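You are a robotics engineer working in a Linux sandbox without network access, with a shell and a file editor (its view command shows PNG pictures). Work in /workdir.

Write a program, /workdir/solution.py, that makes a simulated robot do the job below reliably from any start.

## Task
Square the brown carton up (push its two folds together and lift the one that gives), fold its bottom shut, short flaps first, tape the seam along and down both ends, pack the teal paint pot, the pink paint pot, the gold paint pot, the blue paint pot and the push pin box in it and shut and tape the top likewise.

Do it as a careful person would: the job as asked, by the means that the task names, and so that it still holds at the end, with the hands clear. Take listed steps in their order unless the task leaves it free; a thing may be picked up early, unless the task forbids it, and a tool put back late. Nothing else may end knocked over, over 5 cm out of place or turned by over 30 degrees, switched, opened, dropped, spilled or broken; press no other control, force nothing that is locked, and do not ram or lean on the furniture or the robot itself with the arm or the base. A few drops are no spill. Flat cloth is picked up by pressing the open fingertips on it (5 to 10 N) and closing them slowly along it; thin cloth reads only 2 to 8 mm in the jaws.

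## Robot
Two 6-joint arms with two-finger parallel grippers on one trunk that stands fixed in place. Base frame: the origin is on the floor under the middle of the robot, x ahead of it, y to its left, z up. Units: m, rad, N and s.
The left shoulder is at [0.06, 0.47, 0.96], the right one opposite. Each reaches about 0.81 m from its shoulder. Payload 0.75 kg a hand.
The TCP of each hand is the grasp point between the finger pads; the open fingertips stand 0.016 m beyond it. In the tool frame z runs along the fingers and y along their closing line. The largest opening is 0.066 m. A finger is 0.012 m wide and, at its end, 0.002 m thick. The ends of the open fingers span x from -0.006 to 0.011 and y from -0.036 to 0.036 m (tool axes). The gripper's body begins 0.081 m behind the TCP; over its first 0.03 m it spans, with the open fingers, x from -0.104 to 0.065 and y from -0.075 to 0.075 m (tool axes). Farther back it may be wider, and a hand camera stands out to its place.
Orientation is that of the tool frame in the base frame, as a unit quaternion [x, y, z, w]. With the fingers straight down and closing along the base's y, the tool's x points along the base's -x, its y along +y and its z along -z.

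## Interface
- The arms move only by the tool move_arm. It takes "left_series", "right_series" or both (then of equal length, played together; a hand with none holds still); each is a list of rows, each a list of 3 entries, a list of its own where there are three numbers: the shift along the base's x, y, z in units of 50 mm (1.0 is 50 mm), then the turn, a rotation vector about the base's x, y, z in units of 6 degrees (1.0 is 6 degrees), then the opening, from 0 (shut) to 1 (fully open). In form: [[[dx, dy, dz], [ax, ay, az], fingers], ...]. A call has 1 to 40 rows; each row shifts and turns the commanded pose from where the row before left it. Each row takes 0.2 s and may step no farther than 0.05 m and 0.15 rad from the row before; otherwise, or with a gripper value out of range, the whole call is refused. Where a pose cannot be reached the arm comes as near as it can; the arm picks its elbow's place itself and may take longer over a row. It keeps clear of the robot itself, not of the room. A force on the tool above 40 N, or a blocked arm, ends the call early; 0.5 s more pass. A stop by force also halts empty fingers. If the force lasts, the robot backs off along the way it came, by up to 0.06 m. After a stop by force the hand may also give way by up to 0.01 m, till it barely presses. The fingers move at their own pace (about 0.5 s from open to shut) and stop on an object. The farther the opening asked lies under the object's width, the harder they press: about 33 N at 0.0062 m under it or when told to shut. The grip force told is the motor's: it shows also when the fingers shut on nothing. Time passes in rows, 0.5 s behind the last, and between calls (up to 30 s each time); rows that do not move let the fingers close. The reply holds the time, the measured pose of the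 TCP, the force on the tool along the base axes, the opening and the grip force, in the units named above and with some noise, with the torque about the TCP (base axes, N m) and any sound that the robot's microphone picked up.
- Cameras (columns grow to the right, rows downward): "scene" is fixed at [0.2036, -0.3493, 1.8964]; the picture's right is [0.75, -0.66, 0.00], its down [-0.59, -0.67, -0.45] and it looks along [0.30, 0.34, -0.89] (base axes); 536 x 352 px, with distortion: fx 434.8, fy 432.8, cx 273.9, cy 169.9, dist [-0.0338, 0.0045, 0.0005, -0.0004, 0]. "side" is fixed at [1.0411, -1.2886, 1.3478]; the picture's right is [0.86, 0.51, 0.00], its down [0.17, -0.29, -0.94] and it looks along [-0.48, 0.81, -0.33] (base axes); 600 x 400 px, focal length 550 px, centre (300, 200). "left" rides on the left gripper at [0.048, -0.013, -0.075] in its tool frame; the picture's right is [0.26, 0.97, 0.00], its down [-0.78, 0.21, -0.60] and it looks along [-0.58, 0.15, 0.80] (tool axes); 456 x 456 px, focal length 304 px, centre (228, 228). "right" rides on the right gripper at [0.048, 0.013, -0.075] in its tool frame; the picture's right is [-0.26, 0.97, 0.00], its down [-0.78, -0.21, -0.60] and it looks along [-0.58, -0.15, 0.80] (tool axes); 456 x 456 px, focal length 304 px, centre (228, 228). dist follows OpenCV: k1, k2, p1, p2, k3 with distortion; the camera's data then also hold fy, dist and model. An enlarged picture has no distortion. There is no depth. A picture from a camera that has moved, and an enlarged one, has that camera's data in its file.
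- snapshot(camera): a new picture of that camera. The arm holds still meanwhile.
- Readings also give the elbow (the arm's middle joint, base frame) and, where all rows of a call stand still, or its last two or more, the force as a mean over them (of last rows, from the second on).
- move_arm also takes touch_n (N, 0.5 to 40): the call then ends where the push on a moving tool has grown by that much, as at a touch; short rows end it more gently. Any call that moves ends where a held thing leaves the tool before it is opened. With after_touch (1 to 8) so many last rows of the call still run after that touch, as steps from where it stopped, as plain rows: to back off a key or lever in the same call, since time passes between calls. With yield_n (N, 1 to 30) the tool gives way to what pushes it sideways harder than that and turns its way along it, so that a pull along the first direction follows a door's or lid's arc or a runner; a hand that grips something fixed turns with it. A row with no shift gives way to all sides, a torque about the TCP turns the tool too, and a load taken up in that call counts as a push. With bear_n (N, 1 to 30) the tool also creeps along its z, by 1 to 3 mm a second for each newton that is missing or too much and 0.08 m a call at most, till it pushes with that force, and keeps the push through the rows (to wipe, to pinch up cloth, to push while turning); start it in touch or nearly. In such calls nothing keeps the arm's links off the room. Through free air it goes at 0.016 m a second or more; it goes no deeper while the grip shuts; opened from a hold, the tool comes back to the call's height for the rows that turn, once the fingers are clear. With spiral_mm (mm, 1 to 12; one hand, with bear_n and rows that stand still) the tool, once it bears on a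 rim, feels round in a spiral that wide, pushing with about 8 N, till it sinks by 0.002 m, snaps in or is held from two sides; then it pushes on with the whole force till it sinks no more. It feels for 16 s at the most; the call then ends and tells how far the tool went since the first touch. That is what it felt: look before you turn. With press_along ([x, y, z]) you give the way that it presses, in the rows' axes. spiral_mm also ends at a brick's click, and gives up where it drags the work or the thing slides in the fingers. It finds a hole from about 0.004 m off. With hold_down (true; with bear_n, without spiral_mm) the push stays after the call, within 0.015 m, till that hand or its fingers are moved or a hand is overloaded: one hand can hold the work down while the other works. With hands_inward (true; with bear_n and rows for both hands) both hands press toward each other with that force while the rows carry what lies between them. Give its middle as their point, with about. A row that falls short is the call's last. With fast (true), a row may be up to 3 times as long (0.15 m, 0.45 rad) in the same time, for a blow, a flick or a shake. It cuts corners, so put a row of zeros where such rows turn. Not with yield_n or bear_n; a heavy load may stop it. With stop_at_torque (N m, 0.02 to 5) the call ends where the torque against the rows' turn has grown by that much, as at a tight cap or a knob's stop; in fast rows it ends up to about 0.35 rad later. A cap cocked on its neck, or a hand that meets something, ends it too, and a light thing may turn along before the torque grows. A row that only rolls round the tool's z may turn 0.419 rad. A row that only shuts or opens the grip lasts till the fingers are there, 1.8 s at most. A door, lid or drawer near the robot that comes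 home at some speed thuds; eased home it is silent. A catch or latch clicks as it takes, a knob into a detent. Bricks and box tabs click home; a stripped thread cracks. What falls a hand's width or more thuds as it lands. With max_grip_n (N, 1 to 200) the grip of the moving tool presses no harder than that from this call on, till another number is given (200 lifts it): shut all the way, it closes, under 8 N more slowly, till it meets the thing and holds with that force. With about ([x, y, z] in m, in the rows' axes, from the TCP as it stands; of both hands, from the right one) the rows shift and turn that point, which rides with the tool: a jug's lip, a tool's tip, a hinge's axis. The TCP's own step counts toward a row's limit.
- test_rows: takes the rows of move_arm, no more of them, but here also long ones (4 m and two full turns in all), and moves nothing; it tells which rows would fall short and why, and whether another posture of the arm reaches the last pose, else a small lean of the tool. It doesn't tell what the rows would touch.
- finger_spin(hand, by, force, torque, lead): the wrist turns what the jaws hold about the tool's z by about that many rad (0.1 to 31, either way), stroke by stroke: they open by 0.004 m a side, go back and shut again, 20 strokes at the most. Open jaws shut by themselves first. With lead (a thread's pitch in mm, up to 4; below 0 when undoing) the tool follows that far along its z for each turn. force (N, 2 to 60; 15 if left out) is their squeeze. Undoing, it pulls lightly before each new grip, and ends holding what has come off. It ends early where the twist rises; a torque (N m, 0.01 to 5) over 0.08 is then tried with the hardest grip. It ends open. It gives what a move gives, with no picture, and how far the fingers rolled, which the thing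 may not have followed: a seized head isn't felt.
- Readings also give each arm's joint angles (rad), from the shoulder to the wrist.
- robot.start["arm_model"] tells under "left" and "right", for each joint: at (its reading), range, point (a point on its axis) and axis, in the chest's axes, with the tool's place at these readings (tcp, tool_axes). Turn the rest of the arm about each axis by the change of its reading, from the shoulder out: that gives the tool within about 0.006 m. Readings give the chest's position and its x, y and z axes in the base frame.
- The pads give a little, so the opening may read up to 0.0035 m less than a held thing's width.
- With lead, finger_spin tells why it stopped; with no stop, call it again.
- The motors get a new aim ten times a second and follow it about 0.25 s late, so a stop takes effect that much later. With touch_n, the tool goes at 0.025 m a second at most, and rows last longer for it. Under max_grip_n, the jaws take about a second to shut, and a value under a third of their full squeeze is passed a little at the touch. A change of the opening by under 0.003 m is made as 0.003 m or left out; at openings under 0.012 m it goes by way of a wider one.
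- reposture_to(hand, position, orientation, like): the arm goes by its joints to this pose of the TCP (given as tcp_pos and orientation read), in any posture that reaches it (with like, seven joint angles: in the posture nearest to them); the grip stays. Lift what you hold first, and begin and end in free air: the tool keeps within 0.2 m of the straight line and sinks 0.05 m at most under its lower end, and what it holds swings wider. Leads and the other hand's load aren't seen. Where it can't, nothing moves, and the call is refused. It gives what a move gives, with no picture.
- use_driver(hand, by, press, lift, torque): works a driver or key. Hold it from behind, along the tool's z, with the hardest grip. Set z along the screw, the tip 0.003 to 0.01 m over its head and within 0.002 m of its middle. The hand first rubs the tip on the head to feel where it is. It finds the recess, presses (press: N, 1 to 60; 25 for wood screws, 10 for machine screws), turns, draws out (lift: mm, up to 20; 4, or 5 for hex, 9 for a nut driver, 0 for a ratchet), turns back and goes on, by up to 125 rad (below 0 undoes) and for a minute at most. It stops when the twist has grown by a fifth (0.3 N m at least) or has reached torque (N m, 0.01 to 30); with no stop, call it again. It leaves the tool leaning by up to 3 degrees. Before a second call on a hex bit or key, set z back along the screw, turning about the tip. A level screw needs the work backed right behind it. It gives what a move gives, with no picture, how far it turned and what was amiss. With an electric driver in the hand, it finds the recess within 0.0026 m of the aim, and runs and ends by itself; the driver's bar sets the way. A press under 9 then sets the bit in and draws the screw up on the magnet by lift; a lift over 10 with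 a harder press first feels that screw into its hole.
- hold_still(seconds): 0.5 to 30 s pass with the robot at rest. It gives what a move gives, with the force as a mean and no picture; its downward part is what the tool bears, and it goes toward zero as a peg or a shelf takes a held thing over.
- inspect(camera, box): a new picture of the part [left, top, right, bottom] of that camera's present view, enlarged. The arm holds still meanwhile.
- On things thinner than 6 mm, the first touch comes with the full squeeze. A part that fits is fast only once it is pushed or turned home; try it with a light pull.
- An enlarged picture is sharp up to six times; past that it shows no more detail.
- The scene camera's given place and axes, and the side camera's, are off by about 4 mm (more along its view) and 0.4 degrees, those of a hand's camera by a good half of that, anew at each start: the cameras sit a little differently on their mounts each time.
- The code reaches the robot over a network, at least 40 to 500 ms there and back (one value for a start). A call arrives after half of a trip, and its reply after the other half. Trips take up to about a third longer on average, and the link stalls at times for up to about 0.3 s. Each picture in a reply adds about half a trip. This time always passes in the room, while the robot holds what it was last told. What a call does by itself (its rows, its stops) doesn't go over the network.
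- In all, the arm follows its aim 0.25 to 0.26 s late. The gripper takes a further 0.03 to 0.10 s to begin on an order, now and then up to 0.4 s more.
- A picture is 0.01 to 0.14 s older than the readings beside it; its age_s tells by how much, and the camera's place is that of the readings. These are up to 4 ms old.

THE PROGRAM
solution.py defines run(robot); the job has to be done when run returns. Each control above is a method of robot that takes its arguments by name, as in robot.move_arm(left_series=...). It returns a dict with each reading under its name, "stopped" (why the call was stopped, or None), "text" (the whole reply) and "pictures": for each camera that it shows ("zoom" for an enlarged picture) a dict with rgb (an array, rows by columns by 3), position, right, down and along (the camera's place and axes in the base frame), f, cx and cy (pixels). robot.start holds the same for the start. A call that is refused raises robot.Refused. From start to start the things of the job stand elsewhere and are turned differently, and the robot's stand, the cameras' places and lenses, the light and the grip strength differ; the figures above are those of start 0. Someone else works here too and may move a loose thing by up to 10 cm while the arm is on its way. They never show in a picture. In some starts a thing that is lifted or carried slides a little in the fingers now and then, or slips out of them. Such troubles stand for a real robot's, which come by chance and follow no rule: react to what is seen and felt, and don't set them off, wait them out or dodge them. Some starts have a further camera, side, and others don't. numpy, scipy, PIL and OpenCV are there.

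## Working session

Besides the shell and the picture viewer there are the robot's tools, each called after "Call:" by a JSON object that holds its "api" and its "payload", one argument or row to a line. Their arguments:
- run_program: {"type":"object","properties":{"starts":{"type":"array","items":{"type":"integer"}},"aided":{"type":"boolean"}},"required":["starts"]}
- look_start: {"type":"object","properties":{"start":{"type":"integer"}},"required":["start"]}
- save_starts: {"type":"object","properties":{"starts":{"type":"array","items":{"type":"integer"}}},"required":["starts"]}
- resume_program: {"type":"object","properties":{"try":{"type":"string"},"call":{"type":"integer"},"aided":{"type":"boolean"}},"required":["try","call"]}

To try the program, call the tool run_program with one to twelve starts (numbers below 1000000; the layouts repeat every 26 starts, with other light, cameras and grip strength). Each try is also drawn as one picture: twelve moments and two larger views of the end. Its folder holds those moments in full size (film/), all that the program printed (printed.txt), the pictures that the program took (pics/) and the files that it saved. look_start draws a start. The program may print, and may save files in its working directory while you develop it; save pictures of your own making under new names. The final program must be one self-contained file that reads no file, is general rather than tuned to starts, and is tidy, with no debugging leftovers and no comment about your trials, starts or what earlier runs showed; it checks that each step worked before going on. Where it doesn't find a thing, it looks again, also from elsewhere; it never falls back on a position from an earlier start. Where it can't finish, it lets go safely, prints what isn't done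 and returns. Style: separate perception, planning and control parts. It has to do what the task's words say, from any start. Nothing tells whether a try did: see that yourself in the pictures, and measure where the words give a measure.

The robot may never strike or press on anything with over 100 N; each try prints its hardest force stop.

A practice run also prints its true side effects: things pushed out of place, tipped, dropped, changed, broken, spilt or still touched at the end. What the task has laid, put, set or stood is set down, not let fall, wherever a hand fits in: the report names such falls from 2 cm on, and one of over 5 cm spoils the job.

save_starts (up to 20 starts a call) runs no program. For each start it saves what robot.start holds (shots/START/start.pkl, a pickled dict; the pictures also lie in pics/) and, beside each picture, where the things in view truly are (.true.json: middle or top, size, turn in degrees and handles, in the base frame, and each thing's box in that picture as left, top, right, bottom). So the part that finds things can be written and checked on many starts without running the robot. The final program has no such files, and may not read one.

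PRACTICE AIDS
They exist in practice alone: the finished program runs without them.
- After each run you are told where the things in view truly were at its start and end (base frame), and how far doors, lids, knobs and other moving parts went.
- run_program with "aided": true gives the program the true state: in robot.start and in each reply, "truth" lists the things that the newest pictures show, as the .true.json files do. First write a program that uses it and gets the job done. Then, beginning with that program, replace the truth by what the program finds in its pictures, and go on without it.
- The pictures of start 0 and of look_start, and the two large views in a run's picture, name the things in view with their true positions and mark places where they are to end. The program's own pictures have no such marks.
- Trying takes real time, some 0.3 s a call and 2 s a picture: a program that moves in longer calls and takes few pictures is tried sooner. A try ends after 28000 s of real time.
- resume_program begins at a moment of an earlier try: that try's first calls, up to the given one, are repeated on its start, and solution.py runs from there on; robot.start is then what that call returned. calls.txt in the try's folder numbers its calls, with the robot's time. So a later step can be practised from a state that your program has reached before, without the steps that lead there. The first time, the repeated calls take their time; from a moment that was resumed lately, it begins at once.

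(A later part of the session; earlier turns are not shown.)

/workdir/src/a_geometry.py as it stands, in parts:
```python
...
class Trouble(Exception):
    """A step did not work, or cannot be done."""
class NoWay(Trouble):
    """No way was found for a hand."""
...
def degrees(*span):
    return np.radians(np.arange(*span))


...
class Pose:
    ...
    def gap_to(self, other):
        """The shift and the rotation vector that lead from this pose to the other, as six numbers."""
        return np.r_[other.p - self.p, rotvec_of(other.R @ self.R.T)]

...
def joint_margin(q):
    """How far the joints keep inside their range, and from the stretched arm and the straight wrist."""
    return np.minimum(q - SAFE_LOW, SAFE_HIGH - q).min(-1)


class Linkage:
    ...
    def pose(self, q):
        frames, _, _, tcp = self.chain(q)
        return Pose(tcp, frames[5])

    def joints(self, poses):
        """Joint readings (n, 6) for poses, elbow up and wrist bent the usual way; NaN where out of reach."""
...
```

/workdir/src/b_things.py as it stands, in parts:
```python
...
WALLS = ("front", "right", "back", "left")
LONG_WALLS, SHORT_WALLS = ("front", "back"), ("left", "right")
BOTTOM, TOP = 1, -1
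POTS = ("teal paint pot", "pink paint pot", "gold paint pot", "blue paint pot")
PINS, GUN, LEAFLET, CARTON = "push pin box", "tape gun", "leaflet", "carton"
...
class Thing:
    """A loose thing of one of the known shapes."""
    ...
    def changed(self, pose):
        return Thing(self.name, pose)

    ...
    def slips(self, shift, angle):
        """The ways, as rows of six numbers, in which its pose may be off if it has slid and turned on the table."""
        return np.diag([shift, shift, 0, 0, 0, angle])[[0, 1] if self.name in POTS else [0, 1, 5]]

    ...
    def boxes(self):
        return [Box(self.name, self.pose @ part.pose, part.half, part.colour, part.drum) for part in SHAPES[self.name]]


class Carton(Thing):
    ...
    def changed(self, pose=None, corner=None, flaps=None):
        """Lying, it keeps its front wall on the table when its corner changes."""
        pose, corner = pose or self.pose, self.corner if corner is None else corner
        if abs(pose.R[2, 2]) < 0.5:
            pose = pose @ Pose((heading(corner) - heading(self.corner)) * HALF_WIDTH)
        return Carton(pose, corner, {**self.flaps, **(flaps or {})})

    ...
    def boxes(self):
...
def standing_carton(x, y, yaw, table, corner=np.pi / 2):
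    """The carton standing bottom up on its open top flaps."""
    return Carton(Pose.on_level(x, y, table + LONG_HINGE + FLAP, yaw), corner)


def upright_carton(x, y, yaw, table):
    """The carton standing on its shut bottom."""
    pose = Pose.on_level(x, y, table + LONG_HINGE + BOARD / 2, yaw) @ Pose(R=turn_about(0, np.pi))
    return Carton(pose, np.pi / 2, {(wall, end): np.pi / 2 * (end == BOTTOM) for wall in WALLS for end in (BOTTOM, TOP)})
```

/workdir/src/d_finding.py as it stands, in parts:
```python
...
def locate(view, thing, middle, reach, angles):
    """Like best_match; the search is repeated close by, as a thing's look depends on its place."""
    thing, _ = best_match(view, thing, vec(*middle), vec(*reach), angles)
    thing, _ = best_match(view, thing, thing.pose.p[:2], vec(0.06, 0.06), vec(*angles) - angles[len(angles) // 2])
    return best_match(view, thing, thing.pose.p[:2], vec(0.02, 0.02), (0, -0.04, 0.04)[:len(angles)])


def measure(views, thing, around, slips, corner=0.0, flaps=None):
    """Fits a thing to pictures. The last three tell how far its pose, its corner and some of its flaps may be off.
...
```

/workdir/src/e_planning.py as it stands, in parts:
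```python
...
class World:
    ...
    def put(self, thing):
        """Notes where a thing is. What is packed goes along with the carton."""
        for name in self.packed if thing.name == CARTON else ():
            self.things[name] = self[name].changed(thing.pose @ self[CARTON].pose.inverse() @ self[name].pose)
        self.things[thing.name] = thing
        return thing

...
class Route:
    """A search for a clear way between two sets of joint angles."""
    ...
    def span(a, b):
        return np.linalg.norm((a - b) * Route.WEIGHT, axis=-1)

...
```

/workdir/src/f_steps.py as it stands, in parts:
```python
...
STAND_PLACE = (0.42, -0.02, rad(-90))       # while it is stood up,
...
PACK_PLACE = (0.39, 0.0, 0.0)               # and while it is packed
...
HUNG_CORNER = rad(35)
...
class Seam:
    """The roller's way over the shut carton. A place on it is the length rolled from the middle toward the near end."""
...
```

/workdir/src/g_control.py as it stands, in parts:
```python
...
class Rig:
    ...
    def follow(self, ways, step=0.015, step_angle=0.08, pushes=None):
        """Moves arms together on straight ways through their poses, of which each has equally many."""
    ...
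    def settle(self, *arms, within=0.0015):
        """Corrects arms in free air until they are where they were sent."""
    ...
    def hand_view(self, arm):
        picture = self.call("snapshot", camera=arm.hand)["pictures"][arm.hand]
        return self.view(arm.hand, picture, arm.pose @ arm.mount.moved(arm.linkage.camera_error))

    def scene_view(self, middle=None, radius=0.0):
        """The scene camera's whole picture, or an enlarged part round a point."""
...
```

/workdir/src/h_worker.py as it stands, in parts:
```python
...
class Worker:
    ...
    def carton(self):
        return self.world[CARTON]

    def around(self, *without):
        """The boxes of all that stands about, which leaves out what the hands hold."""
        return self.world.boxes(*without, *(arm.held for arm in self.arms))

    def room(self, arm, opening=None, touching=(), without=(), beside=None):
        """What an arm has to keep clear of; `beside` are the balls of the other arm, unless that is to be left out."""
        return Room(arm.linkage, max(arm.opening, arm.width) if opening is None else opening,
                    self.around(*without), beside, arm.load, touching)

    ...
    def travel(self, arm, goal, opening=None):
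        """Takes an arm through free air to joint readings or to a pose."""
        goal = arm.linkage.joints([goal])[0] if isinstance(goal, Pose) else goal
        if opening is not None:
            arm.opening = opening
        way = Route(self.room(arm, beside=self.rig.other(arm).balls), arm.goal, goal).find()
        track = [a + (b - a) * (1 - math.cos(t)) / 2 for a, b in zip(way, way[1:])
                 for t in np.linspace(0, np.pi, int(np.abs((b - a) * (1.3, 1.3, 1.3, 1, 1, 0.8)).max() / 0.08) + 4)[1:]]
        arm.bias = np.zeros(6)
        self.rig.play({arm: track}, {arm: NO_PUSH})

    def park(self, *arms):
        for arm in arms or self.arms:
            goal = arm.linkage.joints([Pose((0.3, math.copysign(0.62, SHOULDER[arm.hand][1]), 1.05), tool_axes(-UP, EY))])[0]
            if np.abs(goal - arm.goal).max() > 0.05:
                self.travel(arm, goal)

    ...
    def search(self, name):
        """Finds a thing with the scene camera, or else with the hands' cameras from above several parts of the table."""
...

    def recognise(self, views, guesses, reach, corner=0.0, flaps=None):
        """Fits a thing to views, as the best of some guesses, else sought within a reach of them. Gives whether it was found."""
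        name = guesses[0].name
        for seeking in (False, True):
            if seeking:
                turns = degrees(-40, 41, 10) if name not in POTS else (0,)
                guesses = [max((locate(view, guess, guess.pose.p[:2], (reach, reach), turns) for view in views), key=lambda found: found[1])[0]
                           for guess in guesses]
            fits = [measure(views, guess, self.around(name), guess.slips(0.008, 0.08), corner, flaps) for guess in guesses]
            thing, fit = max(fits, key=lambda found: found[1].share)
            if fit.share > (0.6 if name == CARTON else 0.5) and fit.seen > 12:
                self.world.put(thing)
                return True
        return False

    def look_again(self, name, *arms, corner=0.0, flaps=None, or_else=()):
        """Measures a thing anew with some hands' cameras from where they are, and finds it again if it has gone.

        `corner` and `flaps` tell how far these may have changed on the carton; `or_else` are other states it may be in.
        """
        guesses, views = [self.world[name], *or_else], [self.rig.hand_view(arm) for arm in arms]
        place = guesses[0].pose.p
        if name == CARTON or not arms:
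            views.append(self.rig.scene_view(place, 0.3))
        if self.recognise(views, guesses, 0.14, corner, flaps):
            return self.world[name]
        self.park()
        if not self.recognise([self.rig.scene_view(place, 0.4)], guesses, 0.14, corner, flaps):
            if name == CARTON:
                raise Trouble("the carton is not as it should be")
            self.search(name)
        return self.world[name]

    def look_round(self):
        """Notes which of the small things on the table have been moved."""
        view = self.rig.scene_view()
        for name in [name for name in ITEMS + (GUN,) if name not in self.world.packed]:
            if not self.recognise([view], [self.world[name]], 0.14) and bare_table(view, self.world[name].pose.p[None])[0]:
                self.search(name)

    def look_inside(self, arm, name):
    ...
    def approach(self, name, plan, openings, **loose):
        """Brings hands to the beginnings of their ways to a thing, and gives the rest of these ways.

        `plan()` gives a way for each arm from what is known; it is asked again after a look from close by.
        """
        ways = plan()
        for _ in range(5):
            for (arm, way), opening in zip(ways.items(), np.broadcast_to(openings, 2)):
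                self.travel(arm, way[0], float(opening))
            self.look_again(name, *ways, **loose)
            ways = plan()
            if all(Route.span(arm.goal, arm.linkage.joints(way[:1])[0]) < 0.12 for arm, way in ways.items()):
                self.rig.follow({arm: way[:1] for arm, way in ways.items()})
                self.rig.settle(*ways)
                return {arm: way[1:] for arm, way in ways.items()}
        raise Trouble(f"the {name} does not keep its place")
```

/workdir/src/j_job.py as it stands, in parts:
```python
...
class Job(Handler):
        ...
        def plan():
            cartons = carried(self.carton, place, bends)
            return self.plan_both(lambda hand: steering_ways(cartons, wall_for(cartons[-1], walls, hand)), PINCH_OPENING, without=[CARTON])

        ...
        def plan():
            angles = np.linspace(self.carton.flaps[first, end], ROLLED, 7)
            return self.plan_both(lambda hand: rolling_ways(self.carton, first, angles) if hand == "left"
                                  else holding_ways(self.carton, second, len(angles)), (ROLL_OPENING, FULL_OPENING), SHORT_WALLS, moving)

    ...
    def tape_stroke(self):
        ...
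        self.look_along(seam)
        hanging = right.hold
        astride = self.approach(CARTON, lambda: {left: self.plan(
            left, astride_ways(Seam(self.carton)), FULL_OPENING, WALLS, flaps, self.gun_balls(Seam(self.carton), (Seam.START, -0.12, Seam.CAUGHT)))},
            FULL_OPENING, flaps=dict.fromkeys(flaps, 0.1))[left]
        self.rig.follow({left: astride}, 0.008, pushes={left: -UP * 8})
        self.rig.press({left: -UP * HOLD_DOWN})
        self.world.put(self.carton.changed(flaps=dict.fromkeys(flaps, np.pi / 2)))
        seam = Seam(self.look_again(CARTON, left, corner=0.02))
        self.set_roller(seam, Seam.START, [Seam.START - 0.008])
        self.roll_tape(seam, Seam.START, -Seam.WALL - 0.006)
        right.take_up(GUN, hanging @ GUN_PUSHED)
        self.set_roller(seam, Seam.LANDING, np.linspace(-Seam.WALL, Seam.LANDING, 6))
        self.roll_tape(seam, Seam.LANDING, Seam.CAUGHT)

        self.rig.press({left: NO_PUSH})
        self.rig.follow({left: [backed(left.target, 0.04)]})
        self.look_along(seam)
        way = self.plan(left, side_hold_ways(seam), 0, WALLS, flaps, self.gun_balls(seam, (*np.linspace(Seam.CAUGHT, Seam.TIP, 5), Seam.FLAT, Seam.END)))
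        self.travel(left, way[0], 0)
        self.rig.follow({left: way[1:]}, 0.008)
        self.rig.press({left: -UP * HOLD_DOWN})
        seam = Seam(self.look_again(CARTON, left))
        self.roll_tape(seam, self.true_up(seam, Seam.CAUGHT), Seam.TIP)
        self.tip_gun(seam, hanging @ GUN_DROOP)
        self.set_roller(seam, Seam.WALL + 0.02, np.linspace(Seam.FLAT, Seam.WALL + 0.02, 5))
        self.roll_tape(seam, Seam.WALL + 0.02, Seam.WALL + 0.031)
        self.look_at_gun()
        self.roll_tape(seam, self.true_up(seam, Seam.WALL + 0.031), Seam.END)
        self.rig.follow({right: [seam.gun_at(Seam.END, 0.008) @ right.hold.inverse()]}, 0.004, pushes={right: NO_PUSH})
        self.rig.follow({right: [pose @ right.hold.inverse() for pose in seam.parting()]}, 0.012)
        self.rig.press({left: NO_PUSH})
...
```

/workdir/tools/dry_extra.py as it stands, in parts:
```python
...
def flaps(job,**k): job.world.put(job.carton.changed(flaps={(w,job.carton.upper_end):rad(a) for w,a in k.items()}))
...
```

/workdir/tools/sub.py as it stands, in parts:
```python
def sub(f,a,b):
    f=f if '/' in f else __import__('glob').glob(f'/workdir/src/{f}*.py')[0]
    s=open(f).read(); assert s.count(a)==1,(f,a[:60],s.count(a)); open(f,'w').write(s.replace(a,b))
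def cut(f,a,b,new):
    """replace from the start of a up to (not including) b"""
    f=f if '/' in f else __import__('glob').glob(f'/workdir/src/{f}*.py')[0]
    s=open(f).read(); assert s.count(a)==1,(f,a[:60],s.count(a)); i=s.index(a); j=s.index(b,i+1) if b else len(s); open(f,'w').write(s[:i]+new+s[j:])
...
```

```bash
cd /workdir; cp -r src old/src_128; sed -n 80,155p src/b_things.py; cat tools/sub.py; cat tools/dv.py; cat tools/dry2.py; awk '{n=substr($1,2)+0} n>=535 && n<=580' runs/128_start3/log.txt | cut -c1-200;  awk '{n=substr($1,2)+0} n>=462 && n<=500' runs/128_start8/log.txt | cut -c1-200
```

```text
    def __init__(self, pose, corner, flaps=None):
        super().__init__(CARTON, pose)
        self.corner = corner
        self.flaps = dict(flaps or {(wall, end): 0.0 for wall in WALLS for end in (-1, 1)})

    def changed(self, pose=None, corner=None, flaps=None):
        """Lying, it keeps its front wall on the table when its corner changes."""
        pose, corner = pose or self.pose, self.corner if corner is None else corner
        if abs(pose.R[2, 2]) < 0.5:
            pose = pose @ Pose((heading(corner) - heading(self.corner)) * HALF_WIDTH)
        return Carton(pose, corner, {**self.flaps, **(flaps or {})})

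    @property
    def upper_end(self):
        return BOTTOM if self.pose.R[2, 2] > 0 else TOP

    @property
    def floor(self):
        """A level frame on the inner bottom flaps of the upright carton."""
        return Pose.on_level(*self.pose((0, 0, SHORT_HINGE - BOARD / 2)), self.pose.yaw)

    def holds(self, thing):
        return np.all(np.abs(self.pose.inverse()(thing.pose.p)[:2]) < (HALF_LENGTH - 0.01, HALF_WIDTH - 0.01))

    def wall_frame(self, wall):
        """In the middle of a wall's inner face: x along it, y inward, z toward the bottom."""
        slant = heading(self.corner)
        middle, yaw = {"front": (-slant * HALF_WIDTH, 0), "back": (slant * HALF_WIDTH, np.pi),
                           "right": (EX * HALF_LENGTH, self.corner),
                           "left": (-EX * HALF_LENGTH, self.corner + np.pi)}[wall]
        return self.pose @ Pose.on_level(*middle, yaw)

    def flap_frame(self, wall, end, angle=None):
        """In the middle of a flap's hinge: x along the hinge, y toward its inner face, `end` * z along the flap."""
        angle = self.flaps[wall, end] if angle is None else angle
        hinge = LONG_HINGE if wall in LONG_WALLS else SHORT_HINGE
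        return self.wall_frame(wall) @ Pose((0, -BOARD / 2, end * hinge), turn_about(0, -end * angle))

    def boxes(self):
        out = []
        for wall in WALLS:
            half, hinge = (HALF_LENGTH, LONG_HINGE) if wall in LONG_WALLS else (HALF_WIDTH, SHORT_HINGE)
            out.append(Box.between(wall, self.wall_frame(wall), (-half, -BOARD, -hinge), (half, 0, hinge), "card"))
            for end in (-1, 1):
                out.append(Box.between((wall, end), self.flap_frame(wall, end), (SLOT - half, -BOARD / 2, 0),
                                       (half - SLOT, BOARD / 2, end * FLAP), "card"))
        return out


def sprung_back(angle):
    """The angle that a crease keeps after it was bent so far."""
    return math.copysign(0.65 * max(abs(angle) - rad(11), 0), angle)


def flat_carton(x, y, yaw, table, corner=rad(2)):
    """The carton lying on its front wall, whose middle is at x, y; yaw is the way from its left to its right fold."""
    front = Pose.on_level(x, y, table + BOARD, yaw) @ Pose(R=turn_about(0, np.pi / 2))
    return Carton(front @ Pose(heading(corner) * HALF_WIDTH), corner)


def as_delivered(name, table):
    """A thing in the state in which it awaits the robot, put at the origin."""
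    if name == CARTON:
        return flat_carton(0, 0, rad(-90), table)
    return Thing(name, Pose((0, 0, table + GUN_MIDDLE * (name == GUN))))


def standing_carton(x, y, yaw, table, corner=np.pi / 2):
    """The carton standing bottom up on its open top flaps."""
    return Carton(Pose.on_level(x, y, table + LONG_HINGE + FLAP, yaw), corner)


def upright_carton(x, y, yaw, table):
    """The carton standing on its shut bottom."""
    pose = Pose.on_level(x, y, table + LONG_HINGE + BOARD / 2, yaw) @ Pose(R=turn_about(0, np.pi))
    return Carton(pose, np.pi / 2, {(wall, end): np.pi / 2 * (end == BOTTOM) for wall in WALLS for end in (BOTTOM, TOP)})
def sub(f,a,b):
    f=f if '/' in f else __import__('glob').glob(f'/workdir/src/{f}*.py')[0]
    s=open(f).read(); assert s.count(a)==1,(f,a[:60],s.count(a)); open(f,'w').write(s.replace(a,b))
def cut(f,a,b,new):
    """replace from the start of a up to (not including) b"""
    f=f if '/' in f else __import__('glob').glob(f'/workdir/src/{f}*.py')[0]
    s=open(f).read(); assert s.count(a)==1,(f,a[:60],s.count(a)); i=s.index(a); j=s.index(b,i+1) if b else len(s); open(f,'w').write(s[:i]+new+s[j:])
def add(f,new):
    f=__import__('glob').glob(f'/workdir/src/{f}*.py')[0]; open(f,'a').write(new)
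"""helpers for offline work with the sources"""
import sys,pickle,json,glob,time,os
sys.path.insert(0,'/workdir/tools')
from mont import mont
for f in sorted(glob.glob('/workdir/src/*.py')): exec(compile(open(f).read(),f,'exec'))
np.set_printoptions(precision=3,suppress=True,linewidth=200)
campose=camera_pose
def truths(s):
    T={}
    for f in glob.glob(f'/workdir/shots/{s}/pics/*.true.json'):
        for t in json.load(open(f))['things']: T[t['name']]=t
    return T
def drawfit(view,cam,boxes,im=None,gain=1.2):
    im=np.clip(view.rgb[...,::-1]*255*gain,0,255).astype('uint8').copy() if im is None else im
    o=Outline(view,cam,boxes)
    if len(o.index):
        off,cl=o.search(view,np.full(len(o.index),4.))
        for p,i,d,c in zip(o.pixels,o.inner,off,cl):
            cv2.circle(im,tuple(int(round(v*8)) for v in p),10,((255,128,0) if i else (0,255,0)) if abs(d)<2 and c>.15 else (0,0,255),-1,cv2.LINE_AA,3)
    return im
def layout(s):
    D=pickle.load(open('/workdir/view/worlds.pkl','rb'))[s]; w=World()
    for n,(x,y,a) in D.items():
        w.put(flat_carton(x,y,a,.74) if n==CARTON else Thing(n,Pose.on_level(x,y,.74+GUN_MIDDLE*(n==GUN),a)))
    return w
LAYOUTS=list(range(14))+[20]
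LK={h:Linkage(h) for h in HANDS}
class U_(pickle.Unpickler):
    def persistent_load(s, i): return None if i=='robot' else globals()[i]
def load(run,pat): return U_(open(sorted(glob.glob(f'/workdir/runs/{run}*/{pat}'))[0],'rb')).load()
def show(views,thing,around,k=2,crop=True,cams=None):
    ims=[]
    for i,v in enumerate(views):
        im=cv2.resize(np.clip(v.rgb[...,::-1]*300,0,255).astype('uint8'),None,fx=k,fy=k,interpolation=cv2.INTER_CUBIC)
        o=Outline(v,cams[i] if cams else v.pose,Boxes(thing.boxes()+[Box(b.name,b.pose,b.half,None,b.drum) for b in around]))
        if len(o.index):
            for p,inn,d,c in zip(o.pixels,o.inner,*o.search(v,np.full(len(o.index),4.))):
                cv2.circle(im,tuple(int(round(((x+.5)*k-.5)*8)) for x in p),12,((255,128,0) if inn else (0,255,0)) if abs(d)<2 and c>.15 else (255,0,255) if inn else (0,0,255),-1,cv2.LINE_AA,3)
            if crop:
                lo=np.maximum(o.pixels.min(0)-30,0).astype(int)*k; hi=(o.pixels.max(0)+30).astype(int)*k; im=im[lo[1]:hi[1],lo[0]:hi[0]]
        ims.append(im)
    return ims
"""kinematic dry run: dry2.py 'layouts' step step ..."""
exec(open('/workdir/tools/dv.py').read())
import traceback
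START=pickle.load(open('/workdir/shots/20/start.pkl','rb'))
class Fake:
    start=START; Refused=KeyError
STAT={}
def play(self,tracks,pushes=None,**o):
    job=JOB[0]; STAT['calls']=STAT.get('calls',0)+1; STAT['rows']=STAT.get('rows',0)+len(next(iter(tracks.values())))
    Q={a:np.array(tracks[a]) if a in tracks else a.goal[None] for a in job.arms}
    for arm,t in tracks.items():
        t=np.array(t); arm.goal=arm.q=t[-1]; arm.push=(pushes or {}).get(arm,arm.push)
        STAT['m'+arm.hand[0]]=min(STAT.get('m'+arm.hand[0],9),joint_margin(t).min())
        arm.width=arm.opening if arm.opening>0 else WIDTH(arm)
        B=job.around(); m,r=arm.linkage.balls(t,arm.width,arm.load); d=(Boxes(B).distance(m)-r[:,None]).min(0)
        nf=FINGER_BALLS+len(arm.load)
        for k,b in enumerate(B):
            n=b.name if b.name in job.world.things or b.name in('deck','table') else 'carton'
            own=n=='table' or n=='carton' or (n!='deck' and np.linalg.norm(job.world[n].pose.p-job.world[n].pose.p*0-arm.pose.p)<(.2 if n==GUN else .09)) or n==HELD.get(arm)
            if n=='carton' and not CARTON_TOO[0]: continue
            g=d[nf:,k].min() if own else d[:,k].min(); key=arm.hand[0]+':'+n[:4]
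            if g<.012: STAT[key]=min(STAT.get(key,9),g)
    g=ball_gap(*(a.linkage.balls(Q[a],a.width,a.load) for a in job.arms)).min()
    if g<.02: STAT['arms']=min(STAT.get('arms',9),g)
HELD={}; CARTON_TOO=[False]
def WIDTH(arm):
    job=JOB[0]
    if arm in HELD and (len(arm.load) or HELD[arm]==GUN and arm.width==.0195): return .0195 if HELD[arm]==GUN else .05
    for n in ITEMS:
        if n in job.world.things and n not in job.world.packed and np.linalg.norm(job.world[n].pose.p+UP*.03-arm.pose.p)<.02: HELD[arm]=n; return .05
    if GUN in job.world.things and np.linalg.norm(job.world[GUN].pose((-.046,-.018,-.014))-arm.pose.p)<.03: HELD[arm]=GUN; return .0195
    return .003
Rig.play=play; Rig.wait=lambda s,t:None; Rig.anchor=lambda s:None
Rig.hand_view=lambda s,a:None; Rig.scene_view=lambda s,*a:None
bare_table=lambda v,s:np.ones(len(s),bool)
Worker.look_again=lambda s,name,*a,**k:s.world[name]
JOB=[None]
if os.path.exists('tools/dry_extra.py'): exec(open('tools/dry_extra.py').read())
def dry(s,steps):
    job=JOB[0]=Job(Fake()); job.world=layout(s); job.park(); out=f'{s:2d}'
    for st in steps:
        STAT.clear(); t0=time.time(); quiet=st.startswith('_'); st=st.lstrip('_')
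        try: eval('job.'+st+('' if '(' in st else '()'),{**globals(),'job':job})
        except Trouble as e: out+=f' | {st} TROUBLE {e}'; break
        if not quiet: out+=f' | {st[:9]} {time.time()-t0:.0f}s '+' '.join(f'{k} {v:.2f}' if k in('ml','mr') else f'{k} {v}' if k in ('calls','rows') else f'{k} {v*1e3:.0f}' for k,v in STAT.items() if k!='rows')
    print(out); return job
if __name__=='__main__':
    for s in (LAYOUTS if sys.argv[1]=='all' else eval(sys.argv[1]+',')): dry(s,sys.argv[2:])
#544    measure share 0.32 of 22 EST gold paint pot 467.8 33.8 748.7 yaw -14.6 TRUE ([0.463, 0.04, 0.767], -135.0, 0, True)
#544    measure share 0.85 of 13 EST gold paint pot 470.5 39.7 748.7 yaw -14.6 TRUE ([0.463, 0.04, 0.767], -135.0, 0, True)
#544 > put_in blue paint pot | TRUE bT=-21 fB=90 fT=-22 lW=89 rB=90 rW=89
#547    measure share 0.95 of 38 EST blue paint pot 660.6 -272.6 741.3 yaw 0.0 TRUE ([0.655, -0.269, 0.76], -120.0, 0, True)
#554     stopped in row 4 (right hand): the held thing left the tool; the commanded pose is now the measured one
#556 trouble with packing the blue paint pot: stopped in row 4 (right hand): the held thing left the tool; the commanded pose is now the measured one
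#556 > back_off  | TRUE bB=90 fB=90 fT=-22 lB=90 lW=89
#564    measure share 1.00 of 34 EST blue paint pot 658.5 -270.9 741.3 yaw 0.0 TRUE ([0.653, -0.266, 0.76], -120.0, 0, True)
#564 > put_in blue paint pot | TRUE 
#566    measure share 0.97 of 38 EST blue paint pot 657.7 -268.9 741.3 yaw 0.0 TRUE ([0.653, -0.266, 0.76], -120.0, 0, True)
#573    measure share 0.87 of 52 EST blue paint pot 398.8 -47.4 936.4 yaw 105.0 TRUE ([0.393, -0.044, 0.955], -15.0, 0, True)
#573 hold 18.8 0.2 29.4 20.0 -153.2 -4.2 50.0 0
#576    measure share 0.75 of 246 EST corner 89.5 bT=-21 bB=89 fT=-22 fB=90 lT=-1 lB=90 rB=90 front 391.7 -74.1 791.0 yaw 179.8 | TRUE bT=-21 fB=90 fT=-22 lB=90 lW=89 rW=89 front ([0.387, -0.073, 0.79
#462    measure share 1.00 of 38 EST pink paint pot 496.4 385.0 738.8 yaw 0.0 TRUE ([0.498, 0.382, 0.76], -85.0, 0, True)
#471     stopped in row 4 (left hand): the held thing left the tool; the commanded pose is now the measured one
#473 trouble with packing the pink paint pot: stopped in row 4 (left hand): the held thing left the tool; the commanded pose is now the measured one
#473 > back_off  | TRUE bB=90 bT=-20 lB=90 lW=88 rB=90
#481    measure share 0.85 of 34 EST pink paint pot 500.7 379.2 738.8 yaw 0.0 TRUE ([0.502, 0.378, 0.76], -96.0, 0, True)
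#481 > put_in pink paint pot | TRUE 
#483    measure share 0.95 of 38 EST pink paint pot 502.7 383.2 738.8 yaw 0.0 TRUE ([0.502, 0.378, 0.76], -96.0, 0, True)
#489    measure share 0.88 of 58 EST pink paint pot 393.9 17.6 932.6 yaw 0.6 TRUE ([0.393, 0.013, 0.954], -95.0, 0, True)
#489 hold 20.3 0.8 28.8 -76.3 -131.2 20.8 49.2 0
#492    measure share 0.62 of 259 EST corner 88.5 bT=-20 bB=90 fT=-21 fB=90 lB=90 rB=90 front 385.9 -74.8 788.5 yaw -179.8 | TRUE bB=90 bT=-20 fT=-21 lB=90 lW=88 rW=88 front ([0.386, -0.08, 0.79], -18
#499    measure share 1.00 of 34 EST pink paint pot 411.6 -35.7 746.2 yaw 0.2 TRUE ([0.413, -0.038, 0.767], -97.0, 8, True)
#499 > nudge pink paint pot | TRUE bB=90 bT=-20 fT=-21 lW=88 rB=90 rW=88
```

```bash
cd /workdir; PYTHONPATH=tools python3 - <<'E'
from sub import *
sub('h','''    def room(self, arm, opening=None''','''    def hiding(self, name):
        """The boxes that may hide a thing in a view: those of all others, in the hands too."""
        held = [Thing(arm.held, arm.pose @ arm.hold) for arm in self.arms if arm.held not in (None, name)]
        return self.around(name) + [box for thing in held for box in thing.boxes()]

    def room(self, arm, opening=None''')
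sub('h','''        if opening is not None:
            arm.opening = opening
        way = Route(''','''        if not joint_margin(goal) > -0.035:
            raise NoWay(f"the {arm.hand} arm does not reach that far")
        if opening is not None:
            arm.opening = opening
        way = Route(''')
cut('h','    def recognise(self','    def look_round','''    def recognise(self, views, guesses, reach, corner=0.0, flaps=None):
        """Fits a thing to views, as the best of some guesses, else sought within a reach of them. Gives whether it was found."""
        name, found = guesses[0].name, None
        bar = 0.6 if name == CARTON else 0.5
        for seeking in (False, True):
            if seeking:
                turns = degrees(-40, 41, 10) if name not in POTS else (0,)
                guesses = [max((locate(view, guess, guess.pose.p[:2], (reach, reach), turns) for view in views), key=lambda match: match[1])[0]
                           for guess in guesses]
            fits = [measure(views, guess, self.hiding(name), guess.slips(0.008, 0.08), corner, flaps) for guess in guesses]
            thing, fit = max(fits, key=lambda fitted: fitted[1].share * (fitted[1].seen > 12))
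            if fit.share > bar and fit.seen > 12:
                found, bar = self.world.put(thing), fit.share + 0.15
            if bar > 0.85:
                break
        return found is not None

    def glimpse(self, name, *arms, corner=0.0, flaps=None, or_else=()):
        """Measures a thing anew with some hands' cameras from where they are. Gives whether it was found.

        `corner` and `flaps` tell how far these may have changed on the carton; `or_else` are other states it may be in.
        """
        views = [self.rig.hand_view(arm) for arm in arms]
        if name == CARTON or not arms:
            views.append(self.rig.scene_view(self.world[name].pose.p, 0.3 if arms else 0.4))
        return self.recognise(views, [self.world[name], *or_else], 0.14, corner, flaps)

    def look_again(self, name, *arms, **loose):
        """Like glimpse, but if the thing is not found so, the arms get out of the way and it is sought."""
        if not self.glimpse(name, *arms, **loose):
            self.park()
            if not self.glimpse(name, **loose):
                if name == CARTON:
                    raise Trouble("the carton is not as it should be")
                self.search(name)
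        return self.world[name]

    def take_stock(self):
        """Finds out in which state a mishap has left the carton, and how its upper flaps stand."""
        carton, (x, y, _), table = self.carton, self.carton.pose.p, self.world.table
        if abs(carton.pose.R[2, 2]) < 0.5:
            states = [carton.changed(corner=corner) for corner in np.radians((2, 32))] + [standing_carton(*STAND_PLACE, table, HUNG_CORNER)]
        elif carton.flaps["front", BOTTOM] < rad(20):
            states = [carton.changed(corner=corner) for corner in np.radians((35, 60, 88))]
        else:
            states = [upright_carton(x, y, PACK_PLACE[2], table)] * (carton.upper_end == BOTTOM)
        self.park()
        self.recognise([self.rig.scene_view(carton.pose.p, 0.4)], [carton] + states, 0.14, 0.1)
        view = self.rig.scene_view(self.carton.pose.p, 0.22)
        for wall in LONG_WALLS + WALLS if abs(self.carton.pose.R[2, 2]) > 0.5 else ():
            flap = wall, self.carton.upper_end
            fits = [measure([view], self.carton.changed(flaps={flap: angle}), self.hiding(CARTON), carton.slips(0.002, 0.02), flaps={flap: 0.15})
                    for angle in (self.carton.flaps[flap], *np.radians((-20, 0, 25, 47, 68, 90)))]
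            self.world.put(max(fits, key=lambda fitted: 1.5 * fitted[1].matched - 0.5 * fitted[1].seen)[0])
        self.look_again(CARTON, corner=0.03)

''')
cut('h','''        ways = plan()
        for _ in range(5):''',None,'''        ways, steady = plan(), False
        for _ in range(5):
            for (arm, way), opening in zip(ways.items(), np.broadcast_to(openings, 2)):
                self.travel(arm, way[0], float(opening))
            if not steady:
                before = self.world[name].pose
                steady = np.abs(before.gap_to(self.look_again(name, *ways, **loose).pose) * (1, 1, 1, 0, 0, 0.1)).max() < 0.004
                ways = plan()
            if all(Route.span(arm.goal, arm.linkage.joints(way[:1])[0]) < 0.12 for arm, way in ways.items()):
                self.rig.follow({arm: way[:1] for arm, way in ways.items()})
                self.rig.settle(*ways)
                return {arm: way[1:] for arm, way in ways.items()}
        raise Trouble(f"the {name} does not keep its place")
''')
sub('j','seam = Seam(self.look_again(CARTON, left, corner=0.02))','self.glimpse(CARTON, left, corner=0.02)\n        seam = Seam(self.carton)')
sub('j','        seam = Seam(self.look_again(CARTON, left))\n','        self.glimpse(CARTON, left)\n        seam = Seam(self.carton)\n')
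E
grep -n "look_again\|approach(" src/*.py | cut -c1-170; cat runs/128_start3/pics/806_zoom.json | cut -c1-900; grep -n "def joint_margin" -A8 src/a_geometry.py
```

```text
src/h_worker.py:165:    def look_again(self, name, *arms, **loose):
src/h_worker.py:192:        self.look_again(CARTON, corner=0.03)
src/h_worker.py:209:    def approach(self, name, plan, openings, **loose):
src/h_worker.py:220:                steady = np.abs(before.gap_to(self.look_again(name, *ways, **loose).pose) * (1, 1, 1, 0, 0, 0.1)).max() < 0.004
src/i_items.py:44:            self.look_again(name)
src/i_items.py:105:        grip, lifted, over, end, clear = self.approach(name, plan, FULL_OPENING)[arm]
src/i_items.py:110:        self.look_again(name, arm)
src/j_job.py:34:            ways = self.approach(CARTON, lambda: self.plan_both(
src/j_job.py:42:            self.look_again(CARTON, *self.arms)
src/j_job.py:53:            ways = self.approach(CARTON, lambda: self.plan_both(
src/j_job.py:74:            self.look_again(CARTON, *self.arms, corner=0.15, or_else=[flat])
src/j_job.py:82:            pinch, lifted, over, landing, end, clear = self.approach(CARTON, lambda: {
src/j_job.py:94:            self.look_again(CARTON, self.right, corner=0.2, flaps=ALL_FLAPS, or_else=[lying])
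src/j_job.py:104:        ways = self.approach(CARTON, plan, PINCH_OPENING, corner=0.05, flaps=ALL_FLAPS)
src/j_job.py:112:        self.look_again(CARTON, *self.arms, corner=0.12, flaps={**ALL_FLAPS, **dict.fromkeys(pinched, 0.12)})
src/j_job.py:149:        self.look_again(CARTON, *self.arms, corner=0.03, flaps={(wall, end): 0.25 for wall in WALLS})
src/j_job.py:155:        ways = self.approach(CARTON, lambda: self.plan_both(
src/j_job.py:167:        way = self.approach(CARTON, lambda: {arm: self.plan(
src/j_job.py:189:        ways = self.approach(CARTON, plan, (ROLL_OPENING, FULL_OPENING), corner=0.03, flaps={(wall, end): 0.1 for wall in WALLS})
src/j_job.py:232:        ways = self.approach(CARTON, plan, FULL_OPENING, corner=0.02)
src/j_job.py:243:        self.look_again(CARTON, *self.arms, corner=0.03, flaps={(wall, TOP): 0.1 for wall in WALLS})
src/j_job.py:280:            grip, = self.approach(name, pick, FULL_OPENING)[arm]
src/j_job.py:288:        down, = self.approach(CARTON, lower, 0, flaps={(wall, TOP): 0.04 for wall in WALLS})[arm]
src/j_job.py:305:        start, end, above = self.approach(CARTON, lambda: {arm: self.plan(
src/j_job.py:342:        way = self.approach(GUN, lambda: {arm: self.plan(
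src/j_job.py:403:        self.gun_left = self.look_again(GUN, arm).pose.p
src/j_job.py:473:        astride = self.approach(CARTON, lambda: {left: self.plan(
src/j_job.py:529:            self.look_again(CARTON, flaps={(wall, end): 0.1 for wall in LONG_WALLS})
{"position": [0.1126, 0.123, 2.1296], "right": [-0.2018, -0.9794, 0.0], "down": [-0.9416, 0.194, -0.2753], "along": [0.2696, -0.0556, -0.9614], "f": 1032.4, "cx": 117.1, "cy": 326.3, "age_s": 0.018}
205:def joint_margin(q):
206-    """How far the joints keep inside their range, and from the stretched arm and the straight wrist."""
207-    return np.minimum(q - SAFE_LOW, SAFE_HIGH - q).min(-1)
208-
209-
210-class Linkage:
211-    """One arm's geometry. `error` holds how far its joints' zeros (6), its shoulder (3) and its camera (6) are off."""
212-
213-    DOUBT = np.r_[0.012, 0.008, 0.008, 0.04, 0.025, 0.04, [0.004] * 3, [0.0025] * 3, [0.004] * 3]
```

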